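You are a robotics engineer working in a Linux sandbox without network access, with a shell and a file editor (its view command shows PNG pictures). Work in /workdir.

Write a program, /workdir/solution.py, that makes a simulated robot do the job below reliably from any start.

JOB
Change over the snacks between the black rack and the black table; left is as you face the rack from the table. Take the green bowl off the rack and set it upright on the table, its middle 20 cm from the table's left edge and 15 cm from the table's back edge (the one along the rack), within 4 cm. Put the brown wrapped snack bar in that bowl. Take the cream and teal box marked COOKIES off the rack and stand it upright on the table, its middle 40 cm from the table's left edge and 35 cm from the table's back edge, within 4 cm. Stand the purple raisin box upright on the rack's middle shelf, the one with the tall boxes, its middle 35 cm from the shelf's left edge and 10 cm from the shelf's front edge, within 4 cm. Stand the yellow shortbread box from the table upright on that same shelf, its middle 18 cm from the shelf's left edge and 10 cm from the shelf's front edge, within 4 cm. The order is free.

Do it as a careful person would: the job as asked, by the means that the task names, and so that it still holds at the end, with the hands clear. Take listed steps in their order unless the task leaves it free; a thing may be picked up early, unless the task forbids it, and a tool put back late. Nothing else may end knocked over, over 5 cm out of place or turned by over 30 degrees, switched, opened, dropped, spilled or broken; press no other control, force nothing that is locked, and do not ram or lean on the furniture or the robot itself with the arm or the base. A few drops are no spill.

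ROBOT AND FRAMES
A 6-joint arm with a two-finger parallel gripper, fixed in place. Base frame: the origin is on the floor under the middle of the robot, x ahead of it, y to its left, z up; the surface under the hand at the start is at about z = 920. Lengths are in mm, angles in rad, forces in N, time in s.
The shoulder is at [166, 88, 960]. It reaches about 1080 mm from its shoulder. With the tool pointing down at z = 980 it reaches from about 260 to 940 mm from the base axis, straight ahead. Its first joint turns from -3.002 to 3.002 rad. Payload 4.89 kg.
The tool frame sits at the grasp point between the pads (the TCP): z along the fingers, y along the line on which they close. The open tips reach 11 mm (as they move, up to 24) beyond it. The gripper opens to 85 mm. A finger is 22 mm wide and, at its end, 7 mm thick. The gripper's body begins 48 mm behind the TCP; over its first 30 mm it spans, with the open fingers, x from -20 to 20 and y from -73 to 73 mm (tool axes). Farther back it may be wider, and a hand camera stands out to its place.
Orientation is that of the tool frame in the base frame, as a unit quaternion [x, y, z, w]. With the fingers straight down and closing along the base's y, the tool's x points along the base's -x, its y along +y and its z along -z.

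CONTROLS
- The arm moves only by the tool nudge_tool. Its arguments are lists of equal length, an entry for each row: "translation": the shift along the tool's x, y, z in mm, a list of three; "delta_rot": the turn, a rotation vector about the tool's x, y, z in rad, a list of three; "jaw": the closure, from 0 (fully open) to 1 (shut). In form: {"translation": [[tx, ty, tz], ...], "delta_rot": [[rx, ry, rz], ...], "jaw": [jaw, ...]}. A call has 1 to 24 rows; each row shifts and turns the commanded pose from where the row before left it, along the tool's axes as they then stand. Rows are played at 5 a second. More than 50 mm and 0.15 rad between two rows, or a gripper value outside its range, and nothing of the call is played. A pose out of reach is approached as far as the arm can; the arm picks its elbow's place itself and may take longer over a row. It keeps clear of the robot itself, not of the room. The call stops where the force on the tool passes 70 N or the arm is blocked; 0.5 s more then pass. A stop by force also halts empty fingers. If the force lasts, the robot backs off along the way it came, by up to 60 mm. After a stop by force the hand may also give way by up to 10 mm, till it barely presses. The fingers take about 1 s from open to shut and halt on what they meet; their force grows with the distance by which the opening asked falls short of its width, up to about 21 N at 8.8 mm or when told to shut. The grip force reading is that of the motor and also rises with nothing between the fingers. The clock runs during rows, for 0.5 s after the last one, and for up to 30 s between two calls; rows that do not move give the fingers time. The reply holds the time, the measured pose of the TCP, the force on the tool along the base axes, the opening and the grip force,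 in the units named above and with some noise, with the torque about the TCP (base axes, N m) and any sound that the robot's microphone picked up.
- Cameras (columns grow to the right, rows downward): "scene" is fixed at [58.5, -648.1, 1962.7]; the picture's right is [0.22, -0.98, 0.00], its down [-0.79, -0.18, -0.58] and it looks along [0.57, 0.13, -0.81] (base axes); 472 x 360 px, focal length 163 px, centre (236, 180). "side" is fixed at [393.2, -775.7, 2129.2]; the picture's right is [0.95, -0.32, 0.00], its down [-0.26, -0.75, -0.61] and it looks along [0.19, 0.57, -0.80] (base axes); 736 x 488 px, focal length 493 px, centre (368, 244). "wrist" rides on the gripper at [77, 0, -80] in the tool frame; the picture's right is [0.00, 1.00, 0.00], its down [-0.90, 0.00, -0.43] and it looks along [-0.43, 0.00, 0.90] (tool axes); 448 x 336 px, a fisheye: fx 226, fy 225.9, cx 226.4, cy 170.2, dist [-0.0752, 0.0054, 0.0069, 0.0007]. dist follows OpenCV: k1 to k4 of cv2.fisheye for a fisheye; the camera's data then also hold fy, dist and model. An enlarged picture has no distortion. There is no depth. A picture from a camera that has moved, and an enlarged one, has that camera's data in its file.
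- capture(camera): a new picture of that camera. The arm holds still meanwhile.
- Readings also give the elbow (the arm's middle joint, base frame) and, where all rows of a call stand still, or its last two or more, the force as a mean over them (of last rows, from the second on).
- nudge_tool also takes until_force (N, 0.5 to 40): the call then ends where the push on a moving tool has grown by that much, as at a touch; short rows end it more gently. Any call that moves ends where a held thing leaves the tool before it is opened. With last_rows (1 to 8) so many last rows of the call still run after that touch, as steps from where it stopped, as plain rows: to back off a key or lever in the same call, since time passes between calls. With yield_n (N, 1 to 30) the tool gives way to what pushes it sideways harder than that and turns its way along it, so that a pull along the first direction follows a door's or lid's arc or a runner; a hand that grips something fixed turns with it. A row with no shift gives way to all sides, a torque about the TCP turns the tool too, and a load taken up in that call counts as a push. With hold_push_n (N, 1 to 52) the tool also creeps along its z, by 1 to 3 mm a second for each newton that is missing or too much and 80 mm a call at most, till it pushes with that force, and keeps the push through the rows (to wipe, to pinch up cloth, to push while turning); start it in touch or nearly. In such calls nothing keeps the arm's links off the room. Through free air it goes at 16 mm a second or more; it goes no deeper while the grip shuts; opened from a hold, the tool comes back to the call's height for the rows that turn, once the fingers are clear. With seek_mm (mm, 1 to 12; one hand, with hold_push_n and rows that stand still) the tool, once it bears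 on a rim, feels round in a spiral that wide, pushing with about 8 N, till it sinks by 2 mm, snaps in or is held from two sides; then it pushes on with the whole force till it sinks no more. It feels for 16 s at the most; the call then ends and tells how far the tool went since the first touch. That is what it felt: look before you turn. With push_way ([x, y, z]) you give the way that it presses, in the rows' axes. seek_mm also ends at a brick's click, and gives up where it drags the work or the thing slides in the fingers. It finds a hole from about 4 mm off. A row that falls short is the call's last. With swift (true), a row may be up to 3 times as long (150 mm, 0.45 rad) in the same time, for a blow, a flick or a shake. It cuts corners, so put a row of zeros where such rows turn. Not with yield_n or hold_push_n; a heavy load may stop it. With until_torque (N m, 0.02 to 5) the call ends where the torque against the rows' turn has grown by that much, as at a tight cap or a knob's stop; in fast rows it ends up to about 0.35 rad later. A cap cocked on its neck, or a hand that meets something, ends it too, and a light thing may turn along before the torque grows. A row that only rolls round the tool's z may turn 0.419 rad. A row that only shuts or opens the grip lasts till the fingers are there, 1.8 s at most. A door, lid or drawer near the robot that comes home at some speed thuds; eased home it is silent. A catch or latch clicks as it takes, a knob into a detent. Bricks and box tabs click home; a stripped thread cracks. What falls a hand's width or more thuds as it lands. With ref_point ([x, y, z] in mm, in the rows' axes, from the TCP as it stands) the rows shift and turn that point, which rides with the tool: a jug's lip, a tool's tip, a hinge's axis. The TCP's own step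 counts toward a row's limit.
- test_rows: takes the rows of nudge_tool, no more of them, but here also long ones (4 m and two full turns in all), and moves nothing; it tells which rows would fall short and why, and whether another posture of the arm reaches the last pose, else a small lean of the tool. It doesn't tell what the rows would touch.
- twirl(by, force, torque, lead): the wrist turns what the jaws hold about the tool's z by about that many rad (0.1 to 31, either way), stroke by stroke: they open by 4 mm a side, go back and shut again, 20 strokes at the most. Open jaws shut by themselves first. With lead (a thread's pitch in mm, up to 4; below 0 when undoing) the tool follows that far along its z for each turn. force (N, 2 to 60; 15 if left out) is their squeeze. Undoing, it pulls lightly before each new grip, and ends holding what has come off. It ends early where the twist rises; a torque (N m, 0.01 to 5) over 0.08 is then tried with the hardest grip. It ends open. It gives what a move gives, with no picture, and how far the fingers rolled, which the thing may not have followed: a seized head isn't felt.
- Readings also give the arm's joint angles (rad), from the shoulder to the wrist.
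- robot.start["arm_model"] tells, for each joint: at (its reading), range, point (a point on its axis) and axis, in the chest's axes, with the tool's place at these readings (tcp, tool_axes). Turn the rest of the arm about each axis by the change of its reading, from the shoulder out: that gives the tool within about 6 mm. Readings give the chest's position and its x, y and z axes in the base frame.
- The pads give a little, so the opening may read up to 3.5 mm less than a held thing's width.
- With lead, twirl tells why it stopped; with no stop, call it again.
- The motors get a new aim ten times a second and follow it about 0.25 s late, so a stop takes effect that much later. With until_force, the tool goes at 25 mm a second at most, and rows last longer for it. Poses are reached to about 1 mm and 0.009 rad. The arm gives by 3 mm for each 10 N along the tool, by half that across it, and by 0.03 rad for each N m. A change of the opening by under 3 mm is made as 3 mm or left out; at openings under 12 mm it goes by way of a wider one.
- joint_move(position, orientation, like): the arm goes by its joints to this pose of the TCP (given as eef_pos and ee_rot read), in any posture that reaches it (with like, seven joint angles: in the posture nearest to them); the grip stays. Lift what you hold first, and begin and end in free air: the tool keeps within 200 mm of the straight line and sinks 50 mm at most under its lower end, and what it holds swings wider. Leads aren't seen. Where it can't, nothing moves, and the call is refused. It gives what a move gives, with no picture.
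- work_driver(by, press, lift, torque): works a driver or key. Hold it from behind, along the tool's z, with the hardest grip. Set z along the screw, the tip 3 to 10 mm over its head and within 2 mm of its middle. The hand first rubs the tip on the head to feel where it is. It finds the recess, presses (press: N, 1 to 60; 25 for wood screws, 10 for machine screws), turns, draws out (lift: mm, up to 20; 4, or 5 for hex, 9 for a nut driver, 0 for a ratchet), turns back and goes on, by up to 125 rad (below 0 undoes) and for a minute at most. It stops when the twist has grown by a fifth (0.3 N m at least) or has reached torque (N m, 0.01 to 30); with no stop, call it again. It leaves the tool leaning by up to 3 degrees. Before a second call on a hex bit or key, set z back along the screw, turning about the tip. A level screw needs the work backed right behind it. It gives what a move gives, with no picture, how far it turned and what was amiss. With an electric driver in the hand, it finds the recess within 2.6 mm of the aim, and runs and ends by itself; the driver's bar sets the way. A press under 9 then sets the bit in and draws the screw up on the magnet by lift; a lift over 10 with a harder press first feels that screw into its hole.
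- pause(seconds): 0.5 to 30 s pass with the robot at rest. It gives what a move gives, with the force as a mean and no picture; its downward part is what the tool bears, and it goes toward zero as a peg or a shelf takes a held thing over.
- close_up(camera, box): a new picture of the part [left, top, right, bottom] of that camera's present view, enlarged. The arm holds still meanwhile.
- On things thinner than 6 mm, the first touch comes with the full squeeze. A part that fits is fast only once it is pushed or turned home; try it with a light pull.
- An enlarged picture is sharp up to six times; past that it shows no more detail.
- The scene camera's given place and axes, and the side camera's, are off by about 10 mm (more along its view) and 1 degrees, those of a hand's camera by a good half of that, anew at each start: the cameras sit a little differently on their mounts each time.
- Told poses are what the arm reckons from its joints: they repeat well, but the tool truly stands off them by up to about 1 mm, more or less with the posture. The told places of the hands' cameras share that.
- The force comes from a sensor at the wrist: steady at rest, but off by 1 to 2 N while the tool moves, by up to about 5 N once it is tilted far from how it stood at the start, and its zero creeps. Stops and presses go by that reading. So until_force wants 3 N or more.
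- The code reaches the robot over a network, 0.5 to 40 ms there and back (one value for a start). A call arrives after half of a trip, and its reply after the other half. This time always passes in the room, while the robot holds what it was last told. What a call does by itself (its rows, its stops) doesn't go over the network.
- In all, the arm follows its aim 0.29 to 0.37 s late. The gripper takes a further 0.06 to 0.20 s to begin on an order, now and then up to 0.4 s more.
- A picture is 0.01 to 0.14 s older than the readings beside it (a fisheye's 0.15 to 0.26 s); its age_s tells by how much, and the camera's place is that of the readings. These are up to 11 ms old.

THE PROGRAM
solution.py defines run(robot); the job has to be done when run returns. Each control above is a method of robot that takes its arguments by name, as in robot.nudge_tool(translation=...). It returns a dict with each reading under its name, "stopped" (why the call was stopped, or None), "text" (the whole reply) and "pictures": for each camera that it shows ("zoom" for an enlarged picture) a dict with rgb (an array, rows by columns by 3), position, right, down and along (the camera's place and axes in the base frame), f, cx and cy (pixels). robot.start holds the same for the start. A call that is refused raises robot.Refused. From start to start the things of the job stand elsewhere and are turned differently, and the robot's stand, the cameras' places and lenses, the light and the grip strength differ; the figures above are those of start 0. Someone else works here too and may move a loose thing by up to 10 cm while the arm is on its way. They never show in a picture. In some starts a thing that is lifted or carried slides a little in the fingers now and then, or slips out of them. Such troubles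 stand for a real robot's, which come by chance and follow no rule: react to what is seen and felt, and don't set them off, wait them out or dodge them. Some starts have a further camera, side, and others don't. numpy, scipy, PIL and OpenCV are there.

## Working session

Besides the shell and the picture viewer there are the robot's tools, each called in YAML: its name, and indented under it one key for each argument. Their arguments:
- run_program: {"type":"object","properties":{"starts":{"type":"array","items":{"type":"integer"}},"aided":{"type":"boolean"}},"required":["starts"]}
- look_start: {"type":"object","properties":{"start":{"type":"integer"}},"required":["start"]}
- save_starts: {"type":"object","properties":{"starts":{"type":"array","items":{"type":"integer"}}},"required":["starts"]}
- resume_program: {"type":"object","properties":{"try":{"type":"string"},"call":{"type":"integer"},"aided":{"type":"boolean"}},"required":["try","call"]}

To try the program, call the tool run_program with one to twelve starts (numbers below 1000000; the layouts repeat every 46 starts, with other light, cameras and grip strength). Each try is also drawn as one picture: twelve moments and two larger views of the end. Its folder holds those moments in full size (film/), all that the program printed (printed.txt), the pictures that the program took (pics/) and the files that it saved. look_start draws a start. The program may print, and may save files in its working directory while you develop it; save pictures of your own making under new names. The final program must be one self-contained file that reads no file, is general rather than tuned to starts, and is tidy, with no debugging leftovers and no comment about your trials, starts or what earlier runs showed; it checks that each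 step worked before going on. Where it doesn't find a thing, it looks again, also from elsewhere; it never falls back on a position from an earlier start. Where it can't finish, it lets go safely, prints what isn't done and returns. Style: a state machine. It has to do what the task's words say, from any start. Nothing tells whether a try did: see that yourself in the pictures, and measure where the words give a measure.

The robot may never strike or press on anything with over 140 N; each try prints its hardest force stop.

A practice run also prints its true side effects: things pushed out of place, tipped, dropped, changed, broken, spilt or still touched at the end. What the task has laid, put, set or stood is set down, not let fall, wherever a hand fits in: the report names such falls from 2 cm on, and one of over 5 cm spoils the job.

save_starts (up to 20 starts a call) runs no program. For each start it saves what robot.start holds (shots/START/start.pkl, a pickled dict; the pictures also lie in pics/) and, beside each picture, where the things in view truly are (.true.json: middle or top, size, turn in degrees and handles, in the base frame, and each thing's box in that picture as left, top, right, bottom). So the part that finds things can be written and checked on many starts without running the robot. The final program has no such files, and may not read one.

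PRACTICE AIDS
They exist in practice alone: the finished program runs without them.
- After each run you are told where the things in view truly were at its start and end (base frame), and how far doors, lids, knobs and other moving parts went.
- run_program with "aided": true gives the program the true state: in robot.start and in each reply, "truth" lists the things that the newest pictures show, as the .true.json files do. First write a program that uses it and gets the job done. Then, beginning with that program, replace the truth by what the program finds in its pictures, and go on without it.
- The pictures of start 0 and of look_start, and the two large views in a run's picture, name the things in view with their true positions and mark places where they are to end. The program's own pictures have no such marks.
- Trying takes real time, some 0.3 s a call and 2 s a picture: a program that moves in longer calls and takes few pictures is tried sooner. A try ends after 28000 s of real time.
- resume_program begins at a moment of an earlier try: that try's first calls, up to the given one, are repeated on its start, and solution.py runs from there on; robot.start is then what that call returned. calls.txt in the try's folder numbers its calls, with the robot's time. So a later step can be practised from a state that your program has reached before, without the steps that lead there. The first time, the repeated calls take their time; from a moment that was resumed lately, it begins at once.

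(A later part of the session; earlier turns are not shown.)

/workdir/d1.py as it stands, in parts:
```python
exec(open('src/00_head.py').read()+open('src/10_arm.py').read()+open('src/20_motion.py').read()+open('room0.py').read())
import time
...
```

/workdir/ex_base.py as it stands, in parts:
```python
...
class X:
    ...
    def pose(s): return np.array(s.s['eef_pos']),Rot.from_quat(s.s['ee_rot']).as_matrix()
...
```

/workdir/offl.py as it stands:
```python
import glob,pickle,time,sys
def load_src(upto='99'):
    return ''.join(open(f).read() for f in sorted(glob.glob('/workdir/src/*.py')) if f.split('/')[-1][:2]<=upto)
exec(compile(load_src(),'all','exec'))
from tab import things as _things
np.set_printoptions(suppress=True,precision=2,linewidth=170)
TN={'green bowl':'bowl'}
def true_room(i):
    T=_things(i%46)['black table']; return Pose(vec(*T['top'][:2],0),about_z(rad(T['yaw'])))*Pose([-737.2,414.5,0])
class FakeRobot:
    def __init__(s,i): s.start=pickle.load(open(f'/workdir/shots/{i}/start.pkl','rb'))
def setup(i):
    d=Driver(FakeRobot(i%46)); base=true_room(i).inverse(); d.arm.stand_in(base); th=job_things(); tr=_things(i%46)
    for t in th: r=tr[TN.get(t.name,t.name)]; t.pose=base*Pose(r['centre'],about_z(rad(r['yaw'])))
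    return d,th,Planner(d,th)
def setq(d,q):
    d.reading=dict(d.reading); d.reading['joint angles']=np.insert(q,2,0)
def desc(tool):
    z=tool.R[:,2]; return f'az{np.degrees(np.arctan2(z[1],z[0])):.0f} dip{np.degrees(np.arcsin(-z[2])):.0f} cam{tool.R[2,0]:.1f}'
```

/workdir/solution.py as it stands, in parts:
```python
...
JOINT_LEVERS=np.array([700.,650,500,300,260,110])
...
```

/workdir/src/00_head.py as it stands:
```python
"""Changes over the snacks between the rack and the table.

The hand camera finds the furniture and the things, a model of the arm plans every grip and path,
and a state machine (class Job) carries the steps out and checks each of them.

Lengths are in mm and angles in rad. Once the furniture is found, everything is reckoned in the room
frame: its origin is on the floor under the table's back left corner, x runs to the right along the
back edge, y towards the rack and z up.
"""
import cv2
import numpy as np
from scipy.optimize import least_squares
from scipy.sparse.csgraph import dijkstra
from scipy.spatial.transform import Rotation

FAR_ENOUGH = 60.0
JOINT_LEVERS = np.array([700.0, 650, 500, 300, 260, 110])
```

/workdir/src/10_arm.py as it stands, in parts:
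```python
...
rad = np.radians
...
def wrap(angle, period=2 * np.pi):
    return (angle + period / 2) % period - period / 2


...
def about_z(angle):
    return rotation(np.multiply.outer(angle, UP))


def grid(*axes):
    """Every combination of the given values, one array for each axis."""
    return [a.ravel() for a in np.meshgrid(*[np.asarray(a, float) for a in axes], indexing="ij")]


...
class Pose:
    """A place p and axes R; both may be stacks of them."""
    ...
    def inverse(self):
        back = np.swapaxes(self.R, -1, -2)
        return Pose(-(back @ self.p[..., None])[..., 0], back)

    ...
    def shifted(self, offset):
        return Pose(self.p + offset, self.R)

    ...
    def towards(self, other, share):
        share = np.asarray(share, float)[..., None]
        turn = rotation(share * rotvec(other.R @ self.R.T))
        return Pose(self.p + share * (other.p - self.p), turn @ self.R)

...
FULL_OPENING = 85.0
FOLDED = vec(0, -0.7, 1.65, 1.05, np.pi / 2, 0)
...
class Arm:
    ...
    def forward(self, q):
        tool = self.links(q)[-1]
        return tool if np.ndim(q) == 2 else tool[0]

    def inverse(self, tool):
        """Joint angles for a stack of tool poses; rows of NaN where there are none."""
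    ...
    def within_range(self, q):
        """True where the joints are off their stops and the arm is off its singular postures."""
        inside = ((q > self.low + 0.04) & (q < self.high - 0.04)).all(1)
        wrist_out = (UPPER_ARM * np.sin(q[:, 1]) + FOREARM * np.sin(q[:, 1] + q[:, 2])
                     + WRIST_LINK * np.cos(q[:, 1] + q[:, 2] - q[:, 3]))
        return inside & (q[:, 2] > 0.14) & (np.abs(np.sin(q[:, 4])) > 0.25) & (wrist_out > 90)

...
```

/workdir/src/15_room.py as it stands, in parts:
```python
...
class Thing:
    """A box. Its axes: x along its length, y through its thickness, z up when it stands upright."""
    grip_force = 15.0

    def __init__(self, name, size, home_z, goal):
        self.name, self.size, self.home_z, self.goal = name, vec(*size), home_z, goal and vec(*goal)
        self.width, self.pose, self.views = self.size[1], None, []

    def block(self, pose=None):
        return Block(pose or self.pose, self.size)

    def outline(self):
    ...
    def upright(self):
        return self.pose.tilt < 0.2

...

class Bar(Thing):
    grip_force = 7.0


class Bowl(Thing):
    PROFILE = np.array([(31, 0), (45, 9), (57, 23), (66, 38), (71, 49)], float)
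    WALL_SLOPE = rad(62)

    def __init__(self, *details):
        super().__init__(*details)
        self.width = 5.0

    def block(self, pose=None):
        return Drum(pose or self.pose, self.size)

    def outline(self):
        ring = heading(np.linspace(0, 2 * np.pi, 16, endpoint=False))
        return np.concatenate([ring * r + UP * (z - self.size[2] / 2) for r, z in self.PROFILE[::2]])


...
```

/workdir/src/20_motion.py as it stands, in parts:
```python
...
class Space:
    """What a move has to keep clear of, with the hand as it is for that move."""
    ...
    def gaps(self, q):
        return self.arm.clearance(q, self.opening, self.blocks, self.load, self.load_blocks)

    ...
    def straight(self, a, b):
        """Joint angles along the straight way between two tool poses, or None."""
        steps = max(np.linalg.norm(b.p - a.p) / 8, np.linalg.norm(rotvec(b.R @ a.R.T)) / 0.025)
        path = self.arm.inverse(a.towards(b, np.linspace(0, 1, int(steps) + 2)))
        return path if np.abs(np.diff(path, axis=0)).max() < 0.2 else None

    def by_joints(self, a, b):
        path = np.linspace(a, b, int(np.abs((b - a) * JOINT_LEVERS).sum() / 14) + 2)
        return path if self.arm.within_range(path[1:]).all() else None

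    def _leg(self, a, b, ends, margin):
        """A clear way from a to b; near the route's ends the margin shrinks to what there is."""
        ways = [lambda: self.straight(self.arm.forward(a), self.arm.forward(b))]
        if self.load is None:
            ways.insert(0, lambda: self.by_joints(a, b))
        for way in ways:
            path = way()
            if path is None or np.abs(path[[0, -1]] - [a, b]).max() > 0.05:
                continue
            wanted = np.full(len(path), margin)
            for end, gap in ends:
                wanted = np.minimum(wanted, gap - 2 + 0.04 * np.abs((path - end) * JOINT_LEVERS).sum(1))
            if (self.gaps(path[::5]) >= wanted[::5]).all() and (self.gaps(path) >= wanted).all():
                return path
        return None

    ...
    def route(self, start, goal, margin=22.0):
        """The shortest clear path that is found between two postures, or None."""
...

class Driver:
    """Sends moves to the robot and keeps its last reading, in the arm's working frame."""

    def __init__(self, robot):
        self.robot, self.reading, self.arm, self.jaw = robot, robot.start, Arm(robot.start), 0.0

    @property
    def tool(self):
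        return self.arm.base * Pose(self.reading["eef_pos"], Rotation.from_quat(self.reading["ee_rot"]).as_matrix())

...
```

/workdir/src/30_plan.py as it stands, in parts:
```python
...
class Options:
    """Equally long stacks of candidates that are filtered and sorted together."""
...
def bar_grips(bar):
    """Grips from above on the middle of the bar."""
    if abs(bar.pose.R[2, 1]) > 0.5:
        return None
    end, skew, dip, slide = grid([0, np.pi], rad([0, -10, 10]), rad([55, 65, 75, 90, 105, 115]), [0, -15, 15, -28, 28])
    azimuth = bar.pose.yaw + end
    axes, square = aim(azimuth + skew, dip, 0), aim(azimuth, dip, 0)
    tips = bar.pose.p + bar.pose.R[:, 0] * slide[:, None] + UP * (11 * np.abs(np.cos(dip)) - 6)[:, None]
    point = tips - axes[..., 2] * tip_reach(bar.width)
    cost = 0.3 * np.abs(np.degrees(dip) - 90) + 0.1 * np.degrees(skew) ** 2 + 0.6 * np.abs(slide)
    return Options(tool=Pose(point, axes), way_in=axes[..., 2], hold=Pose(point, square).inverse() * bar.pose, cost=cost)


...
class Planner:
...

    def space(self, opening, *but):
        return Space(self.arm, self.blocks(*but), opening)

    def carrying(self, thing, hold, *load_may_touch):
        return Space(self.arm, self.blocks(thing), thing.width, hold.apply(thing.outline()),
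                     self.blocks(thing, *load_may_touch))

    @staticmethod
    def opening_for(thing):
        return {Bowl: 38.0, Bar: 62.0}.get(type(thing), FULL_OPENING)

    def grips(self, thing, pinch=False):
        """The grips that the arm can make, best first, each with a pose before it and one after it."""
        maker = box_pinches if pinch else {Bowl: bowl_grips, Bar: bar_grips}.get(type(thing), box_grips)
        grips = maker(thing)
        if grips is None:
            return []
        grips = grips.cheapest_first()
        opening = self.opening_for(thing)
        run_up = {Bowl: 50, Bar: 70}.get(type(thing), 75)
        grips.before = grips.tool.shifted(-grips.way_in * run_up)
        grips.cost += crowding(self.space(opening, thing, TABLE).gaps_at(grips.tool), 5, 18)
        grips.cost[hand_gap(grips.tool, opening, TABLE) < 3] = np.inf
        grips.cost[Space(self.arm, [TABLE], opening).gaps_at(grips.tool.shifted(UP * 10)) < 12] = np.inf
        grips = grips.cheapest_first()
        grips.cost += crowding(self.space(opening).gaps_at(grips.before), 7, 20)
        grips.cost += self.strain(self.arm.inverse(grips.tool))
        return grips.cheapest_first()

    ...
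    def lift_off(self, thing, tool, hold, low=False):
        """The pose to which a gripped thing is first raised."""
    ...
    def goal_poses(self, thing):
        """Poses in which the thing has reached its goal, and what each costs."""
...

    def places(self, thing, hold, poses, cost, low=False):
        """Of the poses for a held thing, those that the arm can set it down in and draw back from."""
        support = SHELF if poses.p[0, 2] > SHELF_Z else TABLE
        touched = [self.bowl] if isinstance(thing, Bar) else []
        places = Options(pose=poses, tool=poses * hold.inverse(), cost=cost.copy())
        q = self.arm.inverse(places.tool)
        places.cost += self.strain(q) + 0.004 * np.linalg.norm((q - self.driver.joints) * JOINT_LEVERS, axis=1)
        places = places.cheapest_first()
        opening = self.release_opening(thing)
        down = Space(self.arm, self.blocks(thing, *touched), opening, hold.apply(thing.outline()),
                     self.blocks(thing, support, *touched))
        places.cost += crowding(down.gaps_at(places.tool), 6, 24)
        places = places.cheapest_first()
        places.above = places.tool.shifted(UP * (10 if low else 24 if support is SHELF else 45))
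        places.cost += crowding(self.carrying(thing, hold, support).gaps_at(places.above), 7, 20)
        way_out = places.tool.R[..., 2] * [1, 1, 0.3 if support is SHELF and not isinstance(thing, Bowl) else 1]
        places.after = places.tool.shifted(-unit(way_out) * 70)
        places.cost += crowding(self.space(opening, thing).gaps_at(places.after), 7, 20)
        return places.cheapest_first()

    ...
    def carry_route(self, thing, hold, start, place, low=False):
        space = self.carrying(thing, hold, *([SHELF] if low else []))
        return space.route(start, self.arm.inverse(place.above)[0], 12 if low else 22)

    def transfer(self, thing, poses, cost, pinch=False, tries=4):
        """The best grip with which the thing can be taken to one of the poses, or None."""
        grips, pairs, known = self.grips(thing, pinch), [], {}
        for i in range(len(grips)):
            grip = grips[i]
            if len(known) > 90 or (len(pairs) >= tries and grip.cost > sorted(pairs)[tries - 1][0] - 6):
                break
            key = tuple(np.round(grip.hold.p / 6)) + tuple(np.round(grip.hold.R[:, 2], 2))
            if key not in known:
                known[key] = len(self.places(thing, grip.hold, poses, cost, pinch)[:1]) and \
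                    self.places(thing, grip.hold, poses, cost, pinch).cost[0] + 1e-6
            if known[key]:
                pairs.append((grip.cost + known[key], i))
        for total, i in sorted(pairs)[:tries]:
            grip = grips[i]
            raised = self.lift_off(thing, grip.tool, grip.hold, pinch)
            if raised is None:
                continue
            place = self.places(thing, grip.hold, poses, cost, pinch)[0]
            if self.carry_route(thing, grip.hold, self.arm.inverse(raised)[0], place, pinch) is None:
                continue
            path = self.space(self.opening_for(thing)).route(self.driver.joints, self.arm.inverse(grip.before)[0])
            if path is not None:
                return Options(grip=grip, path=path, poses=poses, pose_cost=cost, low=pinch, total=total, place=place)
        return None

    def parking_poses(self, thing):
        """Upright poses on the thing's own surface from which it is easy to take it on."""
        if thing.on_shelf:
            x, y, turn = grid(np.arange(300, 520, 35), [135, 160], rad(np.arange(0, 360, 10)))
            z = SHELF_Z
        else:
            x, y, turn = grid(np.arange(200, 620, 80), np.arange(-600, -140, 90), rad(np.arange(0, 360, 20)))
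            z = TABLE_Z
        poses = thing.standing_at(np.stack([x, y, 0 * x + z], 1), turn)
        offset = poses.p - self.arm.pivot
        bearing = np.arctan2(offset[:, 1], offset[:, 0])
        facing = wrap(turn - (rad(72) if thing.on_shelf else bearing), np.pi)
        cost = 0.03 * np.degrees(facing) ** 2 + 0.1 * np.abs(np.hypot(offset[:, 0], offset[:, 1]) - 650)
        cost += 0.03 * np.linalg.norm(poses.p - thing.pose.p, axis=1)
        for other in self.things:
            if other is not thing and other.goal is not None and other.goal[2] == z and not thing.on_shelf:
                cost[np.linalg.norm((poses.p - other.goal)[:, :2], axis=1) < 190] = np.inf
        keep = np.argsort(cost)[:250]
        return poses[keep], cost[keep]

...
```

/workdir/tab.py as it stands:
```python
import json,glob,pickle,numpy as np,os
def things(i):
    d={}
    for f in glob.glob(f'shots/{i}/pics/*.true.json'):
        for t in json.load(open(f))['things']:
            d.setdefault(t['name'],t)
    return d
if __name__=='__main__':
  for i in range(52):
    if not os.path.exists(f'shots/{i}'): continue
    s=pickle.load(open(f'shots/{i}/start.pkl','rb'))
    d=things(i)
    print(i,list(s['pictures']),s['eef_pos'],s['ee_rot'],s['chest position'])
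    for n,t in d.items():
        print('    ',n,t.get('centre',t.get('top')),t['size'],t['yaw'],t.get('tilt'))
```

View /workdir/v/a.png

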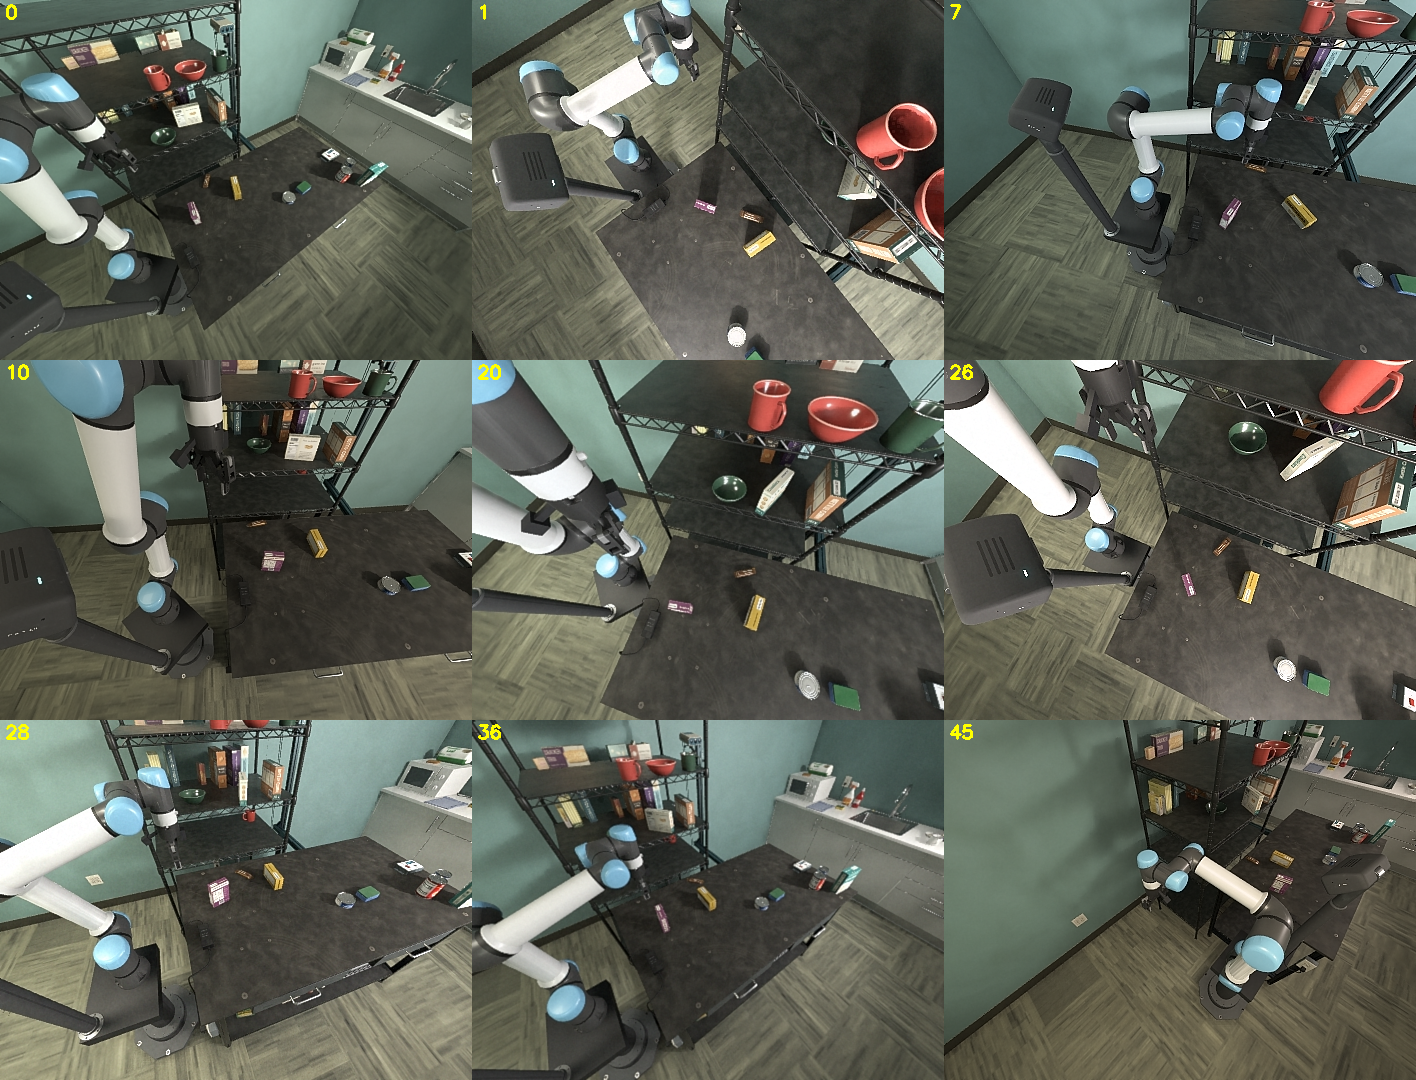

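View /workdir/v/b.png

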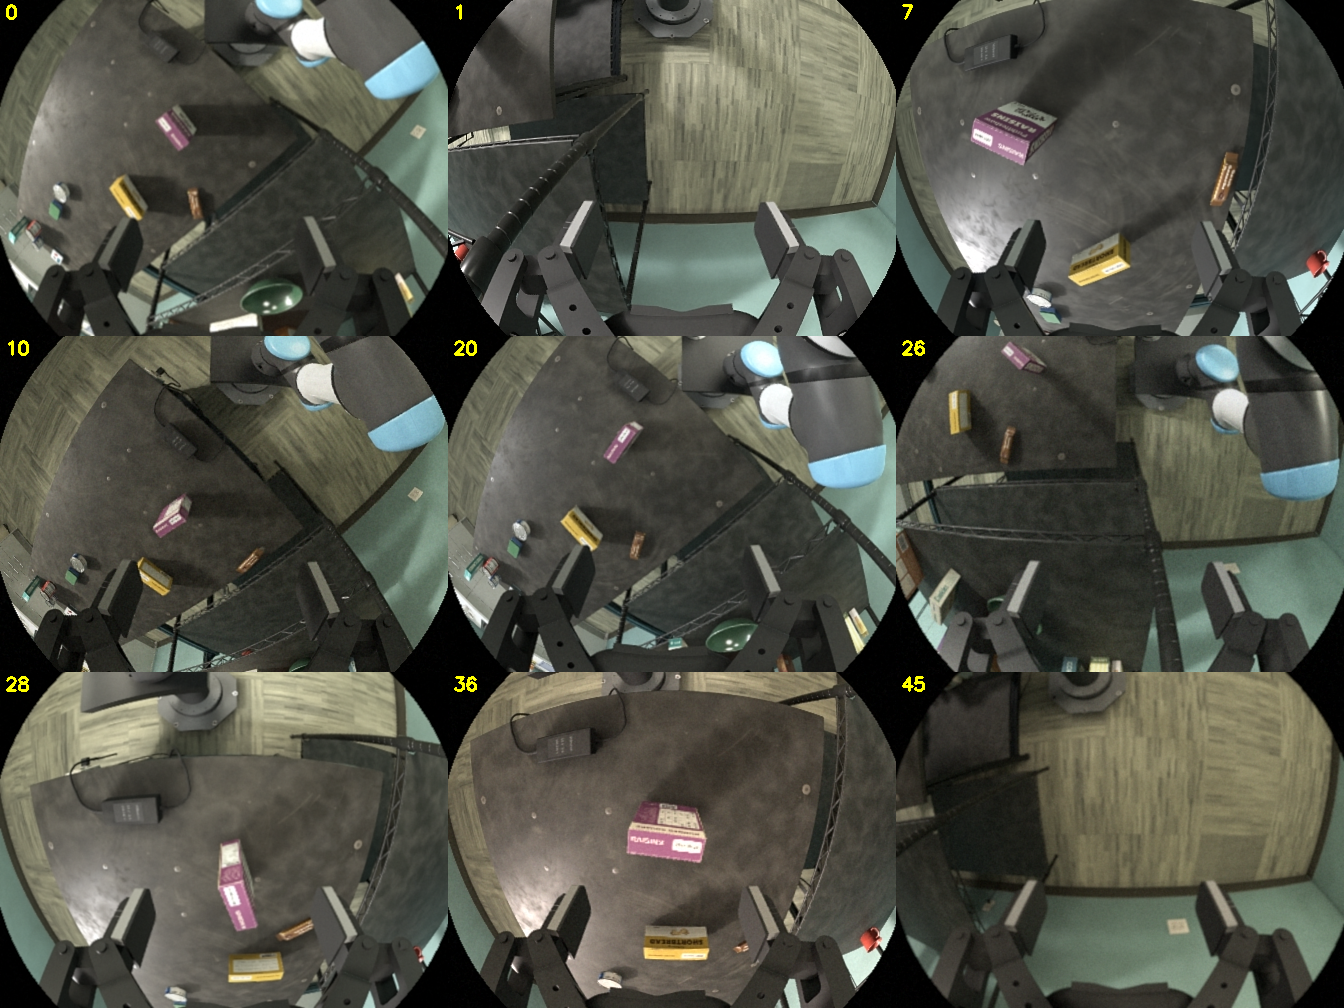

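```bash
cd /workdir; python - <<'E'
s=open('src/30_plan.py').read()
a=s.index('    def transfer(self'); b=s.index('    def parking_poses')
s=s[:a]+'''    def transfer(self, thing, poses, cost, pinch=False):
        """The best way to take the thing to one of the poses, or None."""
        grips = self.grips(thing, pinch)
        if not len(grips):
            return None
        kinds = np.c_[grips.tool.R[:, 2], np.sign(grips.hold.R[:, 2, 0]) * isinstance(thing, Box)]
        for detail in (kinds, np.c_[kinds, np.round(grips.hold.p / 25)]):
            firsts = np.sort(np.unique(np.round(detail, 2), axis=0, return_index=True)[1])
            for _, grip, place in self.pairs(thing, grips[firsts[:150]], poses, cost, pinch):
                raised = self.lift_off(thing, grip.tool, grip.hold, pinch)
                if raised is None:
                    continue
                if self.carry_route(thing, grip.hold, self.arm.inverse(raised)[0], place, pinch) is None:
                    continue
                path = self.space(thing.open_to).route(self.driver.joints, self.arm.inverse(grip.before)[0])
                if path is not None:
                    return Options(grip=grip, path=path, poses=poses, pose_cost=cost, low=pinch, place=place)
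        return None

    def pairs(self, thing, grips, poses, cost, low, count=3):
        """The few best pairs of a grip and a place, by the sum of their costs."""
        pairs = []
        for i in range(len(grips)):
            grip = grips[i]
            if len(pairs) == count and grip.cost + cost.min() + 6 > pairs[-1][0]:
                break
            places = self.places(thing, grip.hold, poses, cost, self.arm.inverse(grip.tool)[0], low)
            if len(places):
                pairs = sorted(pairs + [(grip.cost + places.cost[0], grip, places[0])], key=lambda p: p[0])[:count]
        return pairs

'''+s[b:]
s=s.replace("def places(self, thing, hold, poses, cost, low=False):","def places(self, thing, hold, poses, cost, joints, low=False):")
s=s.replace("0.004 * np.linalg.norm((q - self.driver.joints) * JOINT_LEVERS, axis=1)","0.008 * np.linalg.norm((q - joints) * JOINT_LEVERS, axis=1)")
s=s.replace('''    @staticmethod
    def opening_for(thing):
        return {Bowl: 38.0, Bar: 62.0}.get(type(thing), FULL_OPENING)

''','').replace("self.opening_for(thing)","thing.open_to")
s=s.replace('''    @staticmethod
    def release_opening(thing):
        return {Bowl: 34.0, Bar: 50.0}.get(type(thing), thing.width + 32)

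''','').replace("self.release_opening(thing)","thing.release_to")
s=s.replace("run_up = {Bowl: 50, Bar: 70}.get(type(thing), 75)\n        grips.before = grips.tool.shifted(-grips.way_in * run_up)","grips.before = grips.tool.shifted(-grips.way_in * thing.run_up)")
s=s.replace('''grid([0, np.pi], rad([0, -10, 10]), rad([55, 65, 75, 90, 105, 115]), [0, -15, 15, -28, 28])''','''grid([0, np.pi], rad([0, -10, 10, -20, 20, -30, 30]),
                                 rad([45, 55, 65, 75, 90, 105, 115, 125]), [0, -15, 15, -28, 28])''')
s=s.replace("0.1 * np.degrees(skew) ** 2 + 0.6","0.05 * np.degrees(skew) ** 2 + 0.6")
s=s.replace("{Bowl: bowl_grips, Bar: bar_grips}.get(type(thing), box_grips)","{Bowl: bowl_grips, Bar: bar_grips, Box: box_grips}[type(thing)]")
open('src/30_plan.py','w').write(s)
s=open('src/15_room.py').read()
s=s.replace('''    """A box. Its axes: x along its length, y through its thickness, z up when it stands upright."""
    grip_force = 15.0
''','''    """A loose thing. Its axes: x along its length, y through its thickness, z up when it stands upright."""
''')
s=s.replace('''class Bar(Thing):
    grip_force = 7.0
''','''class Box(Thing):
    grip_force, open_to, run_up = 15.0, FULL_OPENING, 75.0

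    @property
    def release_to(self):
        return self.width + 32


class Bar(Thing):
    grip_force, open_to, run_up, release_to = 8.0, 74.0, 70.0, 50.0
''')
s=s.replace('''    WALL_SLOPE = rad(62)
''','''    WALL_SLOPE = rad(62)
    grip_force, open_to, run_up, release_to = 15.0, 38.0, 50.0, 34.0
''')
s=s.replace('Thing("','Box("')
open('src/15_room.py','w').write(s)
E
cat > p1.py <<'E'
from offl import *
for i in eval(sys.argv[1]):
    d,th,pl=setup(i); q=FOLDED.copy(); q[0]=max(-d.arm.base.yaw-.2,-1.3); setq(d,q); s=f'{i}:'; t0=time.time()
    todo=list(th); n=0
    while todo and n<9:
        n+=1; done=False
        for t in todo:
            if t.name=='snack bar' and th[0] in todo: continue
            t1=time.time(); p=pl.transfer(t,*pl.goal_poses(t)); tag=''
            if p is None and t.name!='snack bar':
                p=pl.transfer(t,*pl.parking_poses(t)); tag='PARK'
            if p is None and t.name=='cookie box':
                p=pl.transfer(t,*pl.parking_poses(t),pinch=True); tag='PINCH'
            if p is None: s+=f' [{t.name[:5]} NO]'; continue
            sk=np.degrees(wrap(np.arctan2(p.grip.tool.R[1,1],p.grip.tool.R[0,1])-t.pose.yaw-np.pi/2,np.pi))
            s+=f' [{t.name[:5]}{tag} {p.grip.cost:.0f}+{p.place.cost:.0f}'+(f' sk{sk:.0f}' if 'bowl' not in t.name else '')+f' d{np.degrees(np.arcsin(-p.grip.tool.R[2,2])):.0f} {time.time()-t1:.0f}s]'
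            t.pose=p.place.pose; setq(d,d.arm.inverse(p.place.after)[0])
            if not tag: todo.remove(t)
            done=True; break
        if not done: s+=' STUCK'; break
    print(s,f'{time.time()-t0:.0f}s',flush=True)
E
export OMP_NUM_THREADS=1 OPENBLAS_NUM_THREADS=1; (python p1.py '(4,20,21,27,1)' > o1.txt 2>&1 &) ; python p1.py '(26,35,36)' > o2.txt 2>&1; sleep 5; cat o1.txt o2.txt
```

```text
4: [greenPARK 28+28 d42 43s] [green 6+15 d62 8s] [cookiPINCH 63+24 sk-48 d12 0s] [cooki 16+4 sk8 d45 3s] [short 8+8 sk0 d45 1s] [raisi 3+6 sk0 d27 4s] [snack 19+28 sk10 d65 0s] 61s
20: [green 0+14 d62 1s] [cooki 11+4 sk0 d50 1s] [short 8+10 sk0 d45 2s] [raisi 11+9 sk-8 d35 2s] [snack 0+29 sk0 d90 0s] 6s
21: [green 5+16 d62 10s] [cookiPINCH 36+24 sk-30 d18 1s] [cooki 16+4 sk8 d45 1s] [short 8+8 sk0 d45 5s] [raisi 13+6 sk16 d27 7s] [snack 0+27 sk0 d90 0s] 24s
26: [greenPARK 49+30 d31 38s] [green 6+15 d62 8s] [cooki 26+5 sk0 d24 4s] [shortPARK 0+23 sk0 d75 46s] [short 28+6 sk0 d35 5s] [raisi 2+5 sk0 d15 1s] [snack 0+26 sk0 d90 0s] 102s
35: [green 16+16 d52 11s] [cooki 55+6 sk-24 d15 3s] [short 13+5 sk-8 d45 25s] [raisi 13+5 sk-16 d18 1s] [snack 4+30 sk0 d75 0s] 42s
36: [green 7+15 d59 9s] [cookiPINCH 89+32 sk-55 d12 0s] [cooki 17+4 sk8 d45 1s] [short 8+8 sk0 d45 2s] [raisi 2+7 sk0 d21 1s] [snack 47+29 sk20 d65 0s] 13s
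```

```bash
cd /workdir; cat > p3.py <<'E'
from offl import *
i=int(sys.argv[1]); name=sys.argv[2]
d,th,pl=setup(i); q=FOLDED.copy(); q[0]=max(-d.arm.base.yaw-.2,-1.3); setq(d,q)
print(d.arm.low,d.arm.high)
orig=Space.route
def route(s,a,b,margin=22.):
    t0=time.time(); r=orig(s,a,b,margin); A,B=s.arm.forward(a),s.arm.forward(b)
    print('  route',s.load is not None,r is not None,f'{time.time()-t0:.1f}s',a,b,s.gaps(np.array([a,b])).round(),A.p.round(),desc(A),B.p.round(),desc(B)); return r
Space.route=route
for t in th:
    print(t.name); p=pl.transfer(t,*pl.goal_poses(t))
    if t.name.startswith(name): break
    if p is None:
        p=pl.transfer(t,*pl.parking_poses(t),pinch=t.name[0]=='c'); t.pose=p.place.pose; p=pl.transfer(t,*pl.goal_poses(t))
    t.pose=p.place.pose; setq(d,d.arm.inverse(p.place.after)[0])
E
export OMP_NUM_THREADS=1 OPENBLAS_NUM_THREADS=1; (python p3.py 4 gre > o1.txt 2>&1 &) ; python p3.py 35 sho > o2.txt 2>&1; sleep 5; cat o1.txt o2.txt
```

```text
[-2.97 -1.66  0.03 -1.15 -2.97 -3.05] [2.97 1.95 2.86 4.76 2.97 3.05]
green bowl
  route True False 7.7s [-1.24  0.23  1.09  1.7   0.87  0.57] [-1.46  0.5   1.24  1.25  1.57 -1.56] [22. 45.] [ 228.  143. 1340.] az85 dip45 cam0.0 [ 266. -143. 1009.] az-174 dip62 cam0.0
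  route True False 4.1s [-1.24  0.23  1.09  1.7   0.87 -2.58] [-1.37  0.51  1.22  1.26  1.69  1.35] [22. 45.] [ 228.  143. 1340.] az85 dip45 cam0.0 [ 260. -121. 1009.] az-154 dip62 cam0.0
  route True False 7.2s [-1.19  0.11  1.31  2.07  0.98  0.93] [-1.57  0.43  1.35  1.31  1.42 -1.28] [26. 37.] [ 211.  146. 1339.] az70 dip42 cam-0.0 [ 263. -172. 1009.] az161 dip62 cam0.0
  route True False 8.0s [-1.24  0.23  1.09  1.7   0.87  0.57] [-1.46  0.5   1.24  1.25  1.57 -1.56] [22. 45.] [ 228.  143. 1340.] az85 dip45 cam0.0 [ 266. -143. 1009.] az-174 dip62 cam0.0
  route True False 4.0s [-1.24  0.23  1.09  1.7   0.87 -2.58] [-1.37  0.51  1.22  1.26  1.69  1.35] [22. 45.] [ 228.  143. 1340.] az85 dip45 cam0.0 [ 260. -121. 1009.] az-154 dip62 cam0.0
  route True False 6.9s [-1.19  0.11  1.31  2.07  0.98  0.93] [-1.57  0.43  1.35  1.31  1.42 -1.28] [26. 37.] [ 211.  146. 1339.] az70 dip42 cam-0.0 [ 263. -172. 1009.] az161 dip62 cam0.0
[-2.97 -1.66  0.03 -1.15 -2.97 -3.05] [2.97 1.95 2.86 4.76 2.97 3.05]
green bowl
  route True False 7.8s [-1.26  0.3   0.91  1.44  0.94  0.38] [-1.47  0.62  1.04  1.18  1.56 -1.55] [18. 45.] [ 189.  114. 1341.] az90 dip52 cam-0.0 [ 266. -145. 1009.] az-176 dip62 cam0.0
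  route True True 1.5s [-1.26  0.3   0.91  1.44  0.94 -2.76] [-1.39  0.63  1.03  1.18  1.68  1.36] [18. 45.] [ 189.  114. 1341.] az90 dip52 cam0.0 [ 260. -123. 1009.] az-156 dip62 cam-0.0
  route False True 6.9s [-1.3  -0.7   1.65  1.05  1.57  0.  ] [-1.28  0.39  0.75  1.36  0.94 -2.78] [ 7. 16.] [-203. -166. 1282.] az16 dip84 cam-0.1 [ 223.  113. 1348.] az90 dip52 cam0.0
cookie box
  route True False 3.4s [-1.44  0.84  0.45  2.42  0.5   2.75] [-2.13  0.96  0.63  0.39  0.59  0.32] [26. 32.] [ 462.  111. 1389.] az71 dip12 cam1.0 [ 400. -401. 1057.] az90 dip12 cam1.0
  route True True 0.5s [-1.44  0.84  0.42  2.29  0.53  2.66] [-2.13  0.92  0.67  0.49  0.61  0.4 ] [22. 23.] [ 462.  111. 1389.] az71 dip15 cam1.0 [ 400. -401. 1057.] az90 dip15 cam1.0
  route False True 0.1s [-1.38  0.73  0.82  1.07  1.68  1.37] [-1.52  0.71  0.71  2.37  0.46  2.57] [50. 45.] [ 291. -110. 1026.] az-156 dip62 cam0.0 [ 459.   53. 1362.] az71 dip15 cam1.0
shortbread box
  route True False 7.5s [-1.82  0.96  0.6   1.44  0.79 -1.73] [-1.2   0.09  1.2   1.64  0.85 -1.07] [27. 17.] [ 540. -250. 1028.] az82 dip45 cam-0.7 [  99.  139. 1352.] az90 dip45 cam-0.7
  route True False 7.2s [-1.82  0.96  0.6   1.44  0.79  1.41] [-1.2   0.09  1.2   1.64  0.85  2.07] [27. 17.] [ 540. -250. 1028.] az82 dip45 cam0.7 [  99.  139. 1352.] az90 dip45 cam0.7
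  route True False 6.0s [-1.84  0.96  0.63  1.43  0.71 -1.77] [-1.24  0.35  0.77  0.89  0.72 -1.87] [27. 20.] [ 540. -251. 1028.] az82 dip40 cam-0.8 [  99.  139. 1352.] az120 dip40 cam-0.8
  route True True 3.2s [-1.84  0.97  0.57  1.41  0.79 -1.76] [-1.26  0.24  0.92  1.13  0.79 -1.62] [27. 24.] [ 540. -269. 1027.] az82 dip45 cam-0.7 [ 105.  121. 1352.] az110 dip45 cam-0.7
  route False True 0.0s [-2.2   1.06  0.48  0.39  0.67  0.34] [-1.91  0.98  0.52  1.31  0.8  -1.84] [36. 31.] [ 400. -469. 1030.] az90 dip15 cam1.0 [ 533. -322. 1036.] az82 dip45 cam-0.7
```

```bash
cd /workdir; python - <<'E'
s=open('src/20_motion.py').read()
old=s[s.index("        ways = [lambda"):s.index("            wanted = np.full")]
new='''        for way in (lambda: self.by_joints(a, b), lambda: self.straight(self.arm.forward(a), self.arm.forward(b))):
            path = way()
            if path is None or np.abs(path[[0, -1]] - [a, b]).max() > 0.05 or self._tips_load(path):
                continue
'''
s=s.replace(old,new)
s=s.replace('''    def _leg(self''','''    def _tips_load(self, path):
        if self.load is None:
            return False
        ups = self.arm.forward(path).R[:, 2]
        return np.maximum(ups @ ups[0], ups @ ups[-1]).min() < np.cos(0.3)

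    def _leg(self''')
open('src/20_motion.py','w').write(s)
E
export OMP_NUM_THREADS=1 OPENBLAS_NUM_THREADS=1; (python p3.py 4 gre > o1.txt 2>&1 &) ; python p3.py 35 sho > o2.txt 2>&1; sleep 5; cat o1.txt o2.txt
```

```text
[-2.97 -1.66  0.03 -1.15 -2.97 -3.05] [2.97 1.95 2.86 4.76 2.97 3.05]
green bowl
  route True False 13.5s [-1.24  0.23  1.09  1.7   0.87  0.57] [-1.46  0.5   1.24  1.25  1.57 -1.56] [22. 45.] [ 228.  143. 1340.] az85 dip45 cam0.0 [ 266. -143. 1009.] az-174 dip62 cam0.0
  route True False 5.9s [-1.24  0.23  1.09  1.7   0.87 -2.58] [-1.37  0.51  1.22  1.26  1.69  1.35] [22. 45.] [ 228.  143. 1340.] az85 dip45 cam0.0 [ 260. -121. 1009.] az-154 dip62 cam0.0
  route True False 16.7s [-1.19  0.11  1.31  2.07  0.98  0.93] [-1.57  0.43  1.35  1.31  1.42 -1.28] [26. 37.] [ 211.  146. 1339.] az70 dip42 cam-0.0 [ 263. -172. 1009.] az161 dip62 cam0.0
  route True False 15.4s [-1.24  0.23  1.09  1.7   0.87  0.57] [-1.46  0.5   1.24  1.25  1.57 -1.56] [22. 45.] [ 228.  143. 1340.] az85 dip45 cam0.0 [ 266. -143. 1009.] az-174 dip62 cam0.0
  route True False 6.5s [-1.24  0.23  1.09  1.7   0.87 -2.58] [-1.37  0.51  1.22  1.26  1.69  1.35] [22. 45.] [ 228.  143. 1340.] az85 dip45 cam0.0 [ 260. -121. 1009.] az-154 dip62 cam0.0
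  route True False 18.0s [-1.19  0.11  1.31  2.07  0.98  0.93] [-1.57  0.43  1.35  1.31  1.42 -1.28] [26. 37.] [ 211.  146. 1339.] az70 dip42 cam-0.0 [ 263. -172. 1009.] az161 dip62 cam0.0
[-2.97 -1.66  0.03 -1.15 -2.97 -3.05] [2.97 1.95 2.86 4.76 2.97 3.05]
green bowl
  route True False 12.9s [-1.26  0.3   0.91  1.44  0.94  0.38] [-1.47  0.62  1.04  1.18  1.56 -1.55] [18. 45.] [ 189.  114. 1341.] az90 dip52 cam-0.0 [ 266. -145. 1009.] az-176 dip62 cam0.0
  route True True 2.1s [-1.26  0.3   0.91  1.44  0.94 -2.76] [-1.39  0.63  1.03  1.18  1.68  1.36] [18. 45.] [ 189.  114. 1341.] az90 dip52 cam0.0 [ 260. -123. 1009.] az-156 dip62 cam-0.0
  route False True 9.1s [-1.3  -0.7   1.65  1.05  1.57  0.  ] [-1.28  0.39  0.75  1.36  0.94 -2.78] [ 7. 16.] [-203. -166. 1282.] az16 dip84 cam-0.1 [ 223.  113. 1348.] az90 dip52 cam0.0
cookie box
  route True True 0.9s [-1.44  0.84  0.45  2.42  0.5   2.75] [-2.13  0.96  0.63  0.39  0.59  0.32] [26. 32.] [ 462.  111. 1389.] az71 dip12 cam1.0 [ 400. -401. 1057.] az90 dip12 cam1.0
  route False True 0.2s [-1.38  0.73  0.82  1.07  1.68  1.37] [-1.52  0.72  0.73  2.51  0.43  2.66] [50. 46.] [ 291. -110. 1026.] az-156 dip62 cam0.0 [ 459.   53. 1361.] az71 dip12 cam1.0
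shortbread box
  route True False 15.8s [-1.82  0.96  0.6   1.44  0.79 -1.73] [-1.2   0.09  1.2   1.64  0.85 -1.07] [27. 17.] [ 540. -250. 1028.] az82 dip45 cam-0.7 [  99.  139. 1352.] az90 dip45 cam-0.7
  route True False 17.2s [-1.82  0.96  0.6   1.44  0.79  1.41] [-1.2   0.09  1.2   1.64  0.85  2.07] [27. 17.] [ 540. -250. 1028.] az82 dip45 cam0.7 [  99.  139. 1352.] az90 dip45 cam0.7
  route True False 17.2s [-1.84  0.96  0.63  1.43  0.71 -1.77] [-1.24  0.35  0.77  0.89  0.72 -1.87] [27. 20.] [ 540. -251. 1028.] az82 dip40 cam-0.8 [  99.  139. 1352.] az120 dip40 cam-0.8
  route True True 4.0s [-1.84  0.97  0.57  1.41  0.79 -1.76] [-1.26  0.24  0.92  1.13  0.79 -1.62] [27. 24.] [ 540. -269. 1027.] az82 dip45 cam-0.7 [ 105.  121. 1352.] az110 dip45 cam-0.7
  route False True 0.0s [-2.2   1.11  0.41  0.3   0.66  0.28] [-1.91  0.98  0.52  1.31  0.8  -1.84] [37. 31.] [ 400. -469. 1027.] az90 dip12 cam1.0 [ 533. -322. 1036.] az82 dip45 cam-0.7
```

```bash
cd /workdir; python - <<'E'
s=open('src/20_motion.py').read()
a=s.index("    def by_joints"); b=s.index("class Driver")
s=s[:a]+'''    @staticmethod
    def by_joints(a, b):
        return np.linspace(a, b, int(np.abs((b - a) * JOINT_LEVERS).sum() / 14) + 2)

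    def _passable(self, q, ends, margin):
        """True for postures that keep the margin, which shrinks near the route's ends to what there is."""
        wanted = np.full(len(q), margin)
        for end, gap in zip(*ends):
            wanted = np.minimum(wanted, gap - 2 + 0.04 * np.abs((q - end) * JOINT_LEVERS).sum(1))
        fine = self.arm.within_range(q) | (np.abs(q - ends[0][0]).max(1) < 0.3)
        if self.load is not None:
            fine &= (self.arm.forward(q).R[:, 2] @ self.arm.forward(ends[0]).R[:, 2].T).max(1) > np.cos(0.3)
        fine[fine] = self.gaps(q[fine]) >= wanted[fine]
        return fine

    def _leg(self, a, b, ends, margin):
        """A clear way from a to b by the joints or in a straight line, or None."""
        for way in (lambda: self.by_joints(a, b), lambda: self.straight(self.arm.forward(a), self.arm.forward(b))):
            path = way()
            if path is not None and np.abs(path[[0, -1]] - [a, b]).max() < 0.05:
                if self._passable(path[::5], ends, margin).all() and self._passable(path, ends, margin).all():
                    return path
        return None

    def _stations(self, start, goal, count, rng):
        """Postures to pass through: round both ends, and between them."""
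        a, b = self.arm.forward(start), self.arm.forward(goal)
        share = np.clip(rng.uniform(-0.4, 1.4, count), 0, 1)
        tools = a.towards(b, share)
        spread = rng.uniform(0.1, 1, (count, 1))
        offset = rng.normal([0, -110, 20], [150, 130, 110], (count, 3)) * spread
        turn = rng.normal(0, 1.1, count) * spread[:, 0] ** 1.5
        turn[::5] = rng.uniform(-np.pi, np.pi, len(turn[::5]))
        q = self.arm.inverse(Pose(tools.p + offset, about_z(turn) @ tools.R))
        if self.load is None:
            blend = start + share[:, None] * (goal - start) + rng.normal(0, 0.45, (count, 6)) * spread
            folded = blend.copy()
            folded[:, 1:4] = FOLDED[1:4] + rng.normal(0, 0.3, (count, 3))
            q = np.concatenate([q, blend, folded[::2]])
        return rng.permutation(q[self.arm.within_range(q)])

    def _chain(self, nodes, ends, margin):
        """A chain of clear legs from the first node to the second by way of neighbours, or None."""
        cost = cdist(nodes * JOINT_LEVERS, nodes * JOINT_LEVERS)
        rank = cost.argsort(1).argsort(1)
        rank[:2] //= 4
        i, j = np.nonzero(np.triu(np.minimum(rank, rank.T) <= 12, 1))
        clear = self._passable((nodes[i] + nodes[j]) / 2, ends, margin)
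        graph, checked = np.zeros_like(cost), set()
        graph[i[clear], j[clear]] = cost[i[clear], j[clear]]
        for _ in range(120):
            before = dijkstra(graph, directed=False, indices=1, return_predecessors=True)[1]
            if before[0] < 0:
                break
            chain = [0]
            while chain[-1] != 1:
                chain.append(before[chain[-1]])
            for i, j in zip(chain, chain[1:]):
                if (i, j) not in checked and self._leg(nodes[i], nodes[j], ends, margin) is None:
                    graph[i, j] = graph[j, i] = 0
                    break
                checked.add((i, j))
            else:
                return nodes[chain]
        return None

    def route(self, start, goal, margin=24.0):
        """A short, clear path between two postures, or None."""
        ends = np.array([start, goal]), self.gaps(np.array([start, goal]))
        direct = self._leg(start, goal, ends, margin)
        if direct is not None:
            return direct
        rng = np.random.default_rng(1)
        for count, margin in ((150, margin), (500, margin * 0.75), (1000, margin * 0.5)):
            stations = self._stations(start, goal, count * 6, rng)[:count * 4]
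            chain = self._chain(np.concatenate([ends[0], stations[self._passable(stations, ends, margin)][:count]]),
                                ends, margin)
            if chain is not None:
                return self._cut_short(chain, ends, margin)
        return None

    def _cut_short(self, chain, ends, margin):
        legs, at = [], 0
        while at < len(chain) - 1:
            for ahead in range(len(chain) - 1, at, -1):
                leg = self._leg(chain[at], chain[ahead], ends, margin)
                if leg is not None:
                    legs.append(leg)
                    at = ahead
                    break
        return np.concatenate(legs)


'''+s[b:]
open('src/20_motion.py','w').write(s)
s=open('src/00_head.py').read()
s=s.replace("from scipy.spatial.transform","from scipy.spatial.distance import cdist\nfrom scipy.spatial.transform")
open('src/00_head.py','w').write(s)
s=open('src/10_arm.py').read()
s=s.replace('''        inside = ((q > self.low + 0.04) & (q < self.high - 0.04)).all(1)
''','''        inside = ((q > self.low + 0.04) & (q < self.high - 0.04)).all(1)
''')
open('src/10_arm.py','w').write(s)
E
sed -i 's/margin=22\./margin=24./; s/A.p.round(),desc(A)/len(r) if r is not None else 0,A.p.round(),desc(A)/' p3.py
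export OMP_NUM_THREADS=1 OPENBLAS_NUM_THREADS=1; (python p3.py 4 gre > o1.txt 2>&1 &) ; python p3.py 35 sho > o2.txt 2>&1; sleep 5; cat o1.txt o2.txt
```

```text
[-2.97 -1.66  0.03 -1.15 -2.97 -3.05] [2.97 1.95 2.86 4.76 2.97 3.05]
green bowl
  route True True 0.5s [-1.24  0.23  1.09  1.7   0.87  0.57] [-1.46  0.5   1.24  1.25  1.57 -1.56] [22. 45.] 206 [ 228.  143. 1340.] az85 dip45 cam0.0 [ 266. -143. 1009.] az-174 dip62 cam0.0
  route False True 0.3s [-1.3  -0.7   1.65  1.05  1.57  0.  ] [-1.26  0.29  0.99  1.65  0.86  0.54] [ 7. 22.] 202 [-153. -166. 1282.] az16 dip84 cam-0.1 [ 257.  139. 1343.] az85 dip45 cam-0.0
[-2.97 -1.66  0.03 -1.15 -2.97 -3.05] [2.97 1.95 2.86 4.76 2.97 3.05]
green bowl
  route True True 0.3s [-1.26  0.3   0.91  1.44  0.94  0.38] [-1.47  0.62  1.04  1.18  1.56 -1.55] [18. 45.] 154 [ 189.  114. 1341.] az90 dip52 cam-0.0 [ 266. -145. 1009.] az-176 dip62 cam0.0
  route False True 0.4s [-1.3  -0.7   1.65  1.05  1.57  0.  ] [-1.28  0.39  0.75  1.36  0.94  0.36] [ 7. 16.] 209 [-203. -166. 1282.] az16 dip84 cam-0.1 [ 223.  113. 1348.] az90 dip52 cam-0.0
cookie box
  route True True 0.2s [-1.44  0.84  0.45  2.42  0.5   2.75] [-2.13  0.96  0.63  0.39  0.59  0.32] [26. 32.] 139 [ 462.  111. 1389.] az71 dip12 cam1.0 [ 400. -401. 1057.] az90 dip12 cam1.0
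  route False True 0.1s [-1.48  0.71  0.85  1.07  1.56 -1.55] [-1.52  0.72  0.73  2.51  0.43  2.66] [60. 46.] 127 [ 299. -143. 1026.] az-176 dip62 cam-0.0 [ 459.   53. 1361.] az71 dip12 cam1.0
shortbread box
  route True True 0.2s [-1.82  0.96  0.6   1.44  0.79 -1.73] [-1.2   0.09  1.2   1.64  0.85 -1.07] [27. 17.] 185 [ 540. -250. 1028.] az82 dip45 cam-0.7 [  99.  139. 1352.] az90 dip45 cam-0.7
  route False True 0.2s [-2.2   1.11  0.41  0.3   0.66  0.28] [-1.89  0.96  0.56  1.35  0.8  -1.82] [37. 31.] 81 [ 400. -469. 1027.] az90 dip12 cam1.0 [ 533. -303. 1036.] az82 dip45 cam-0.7
```

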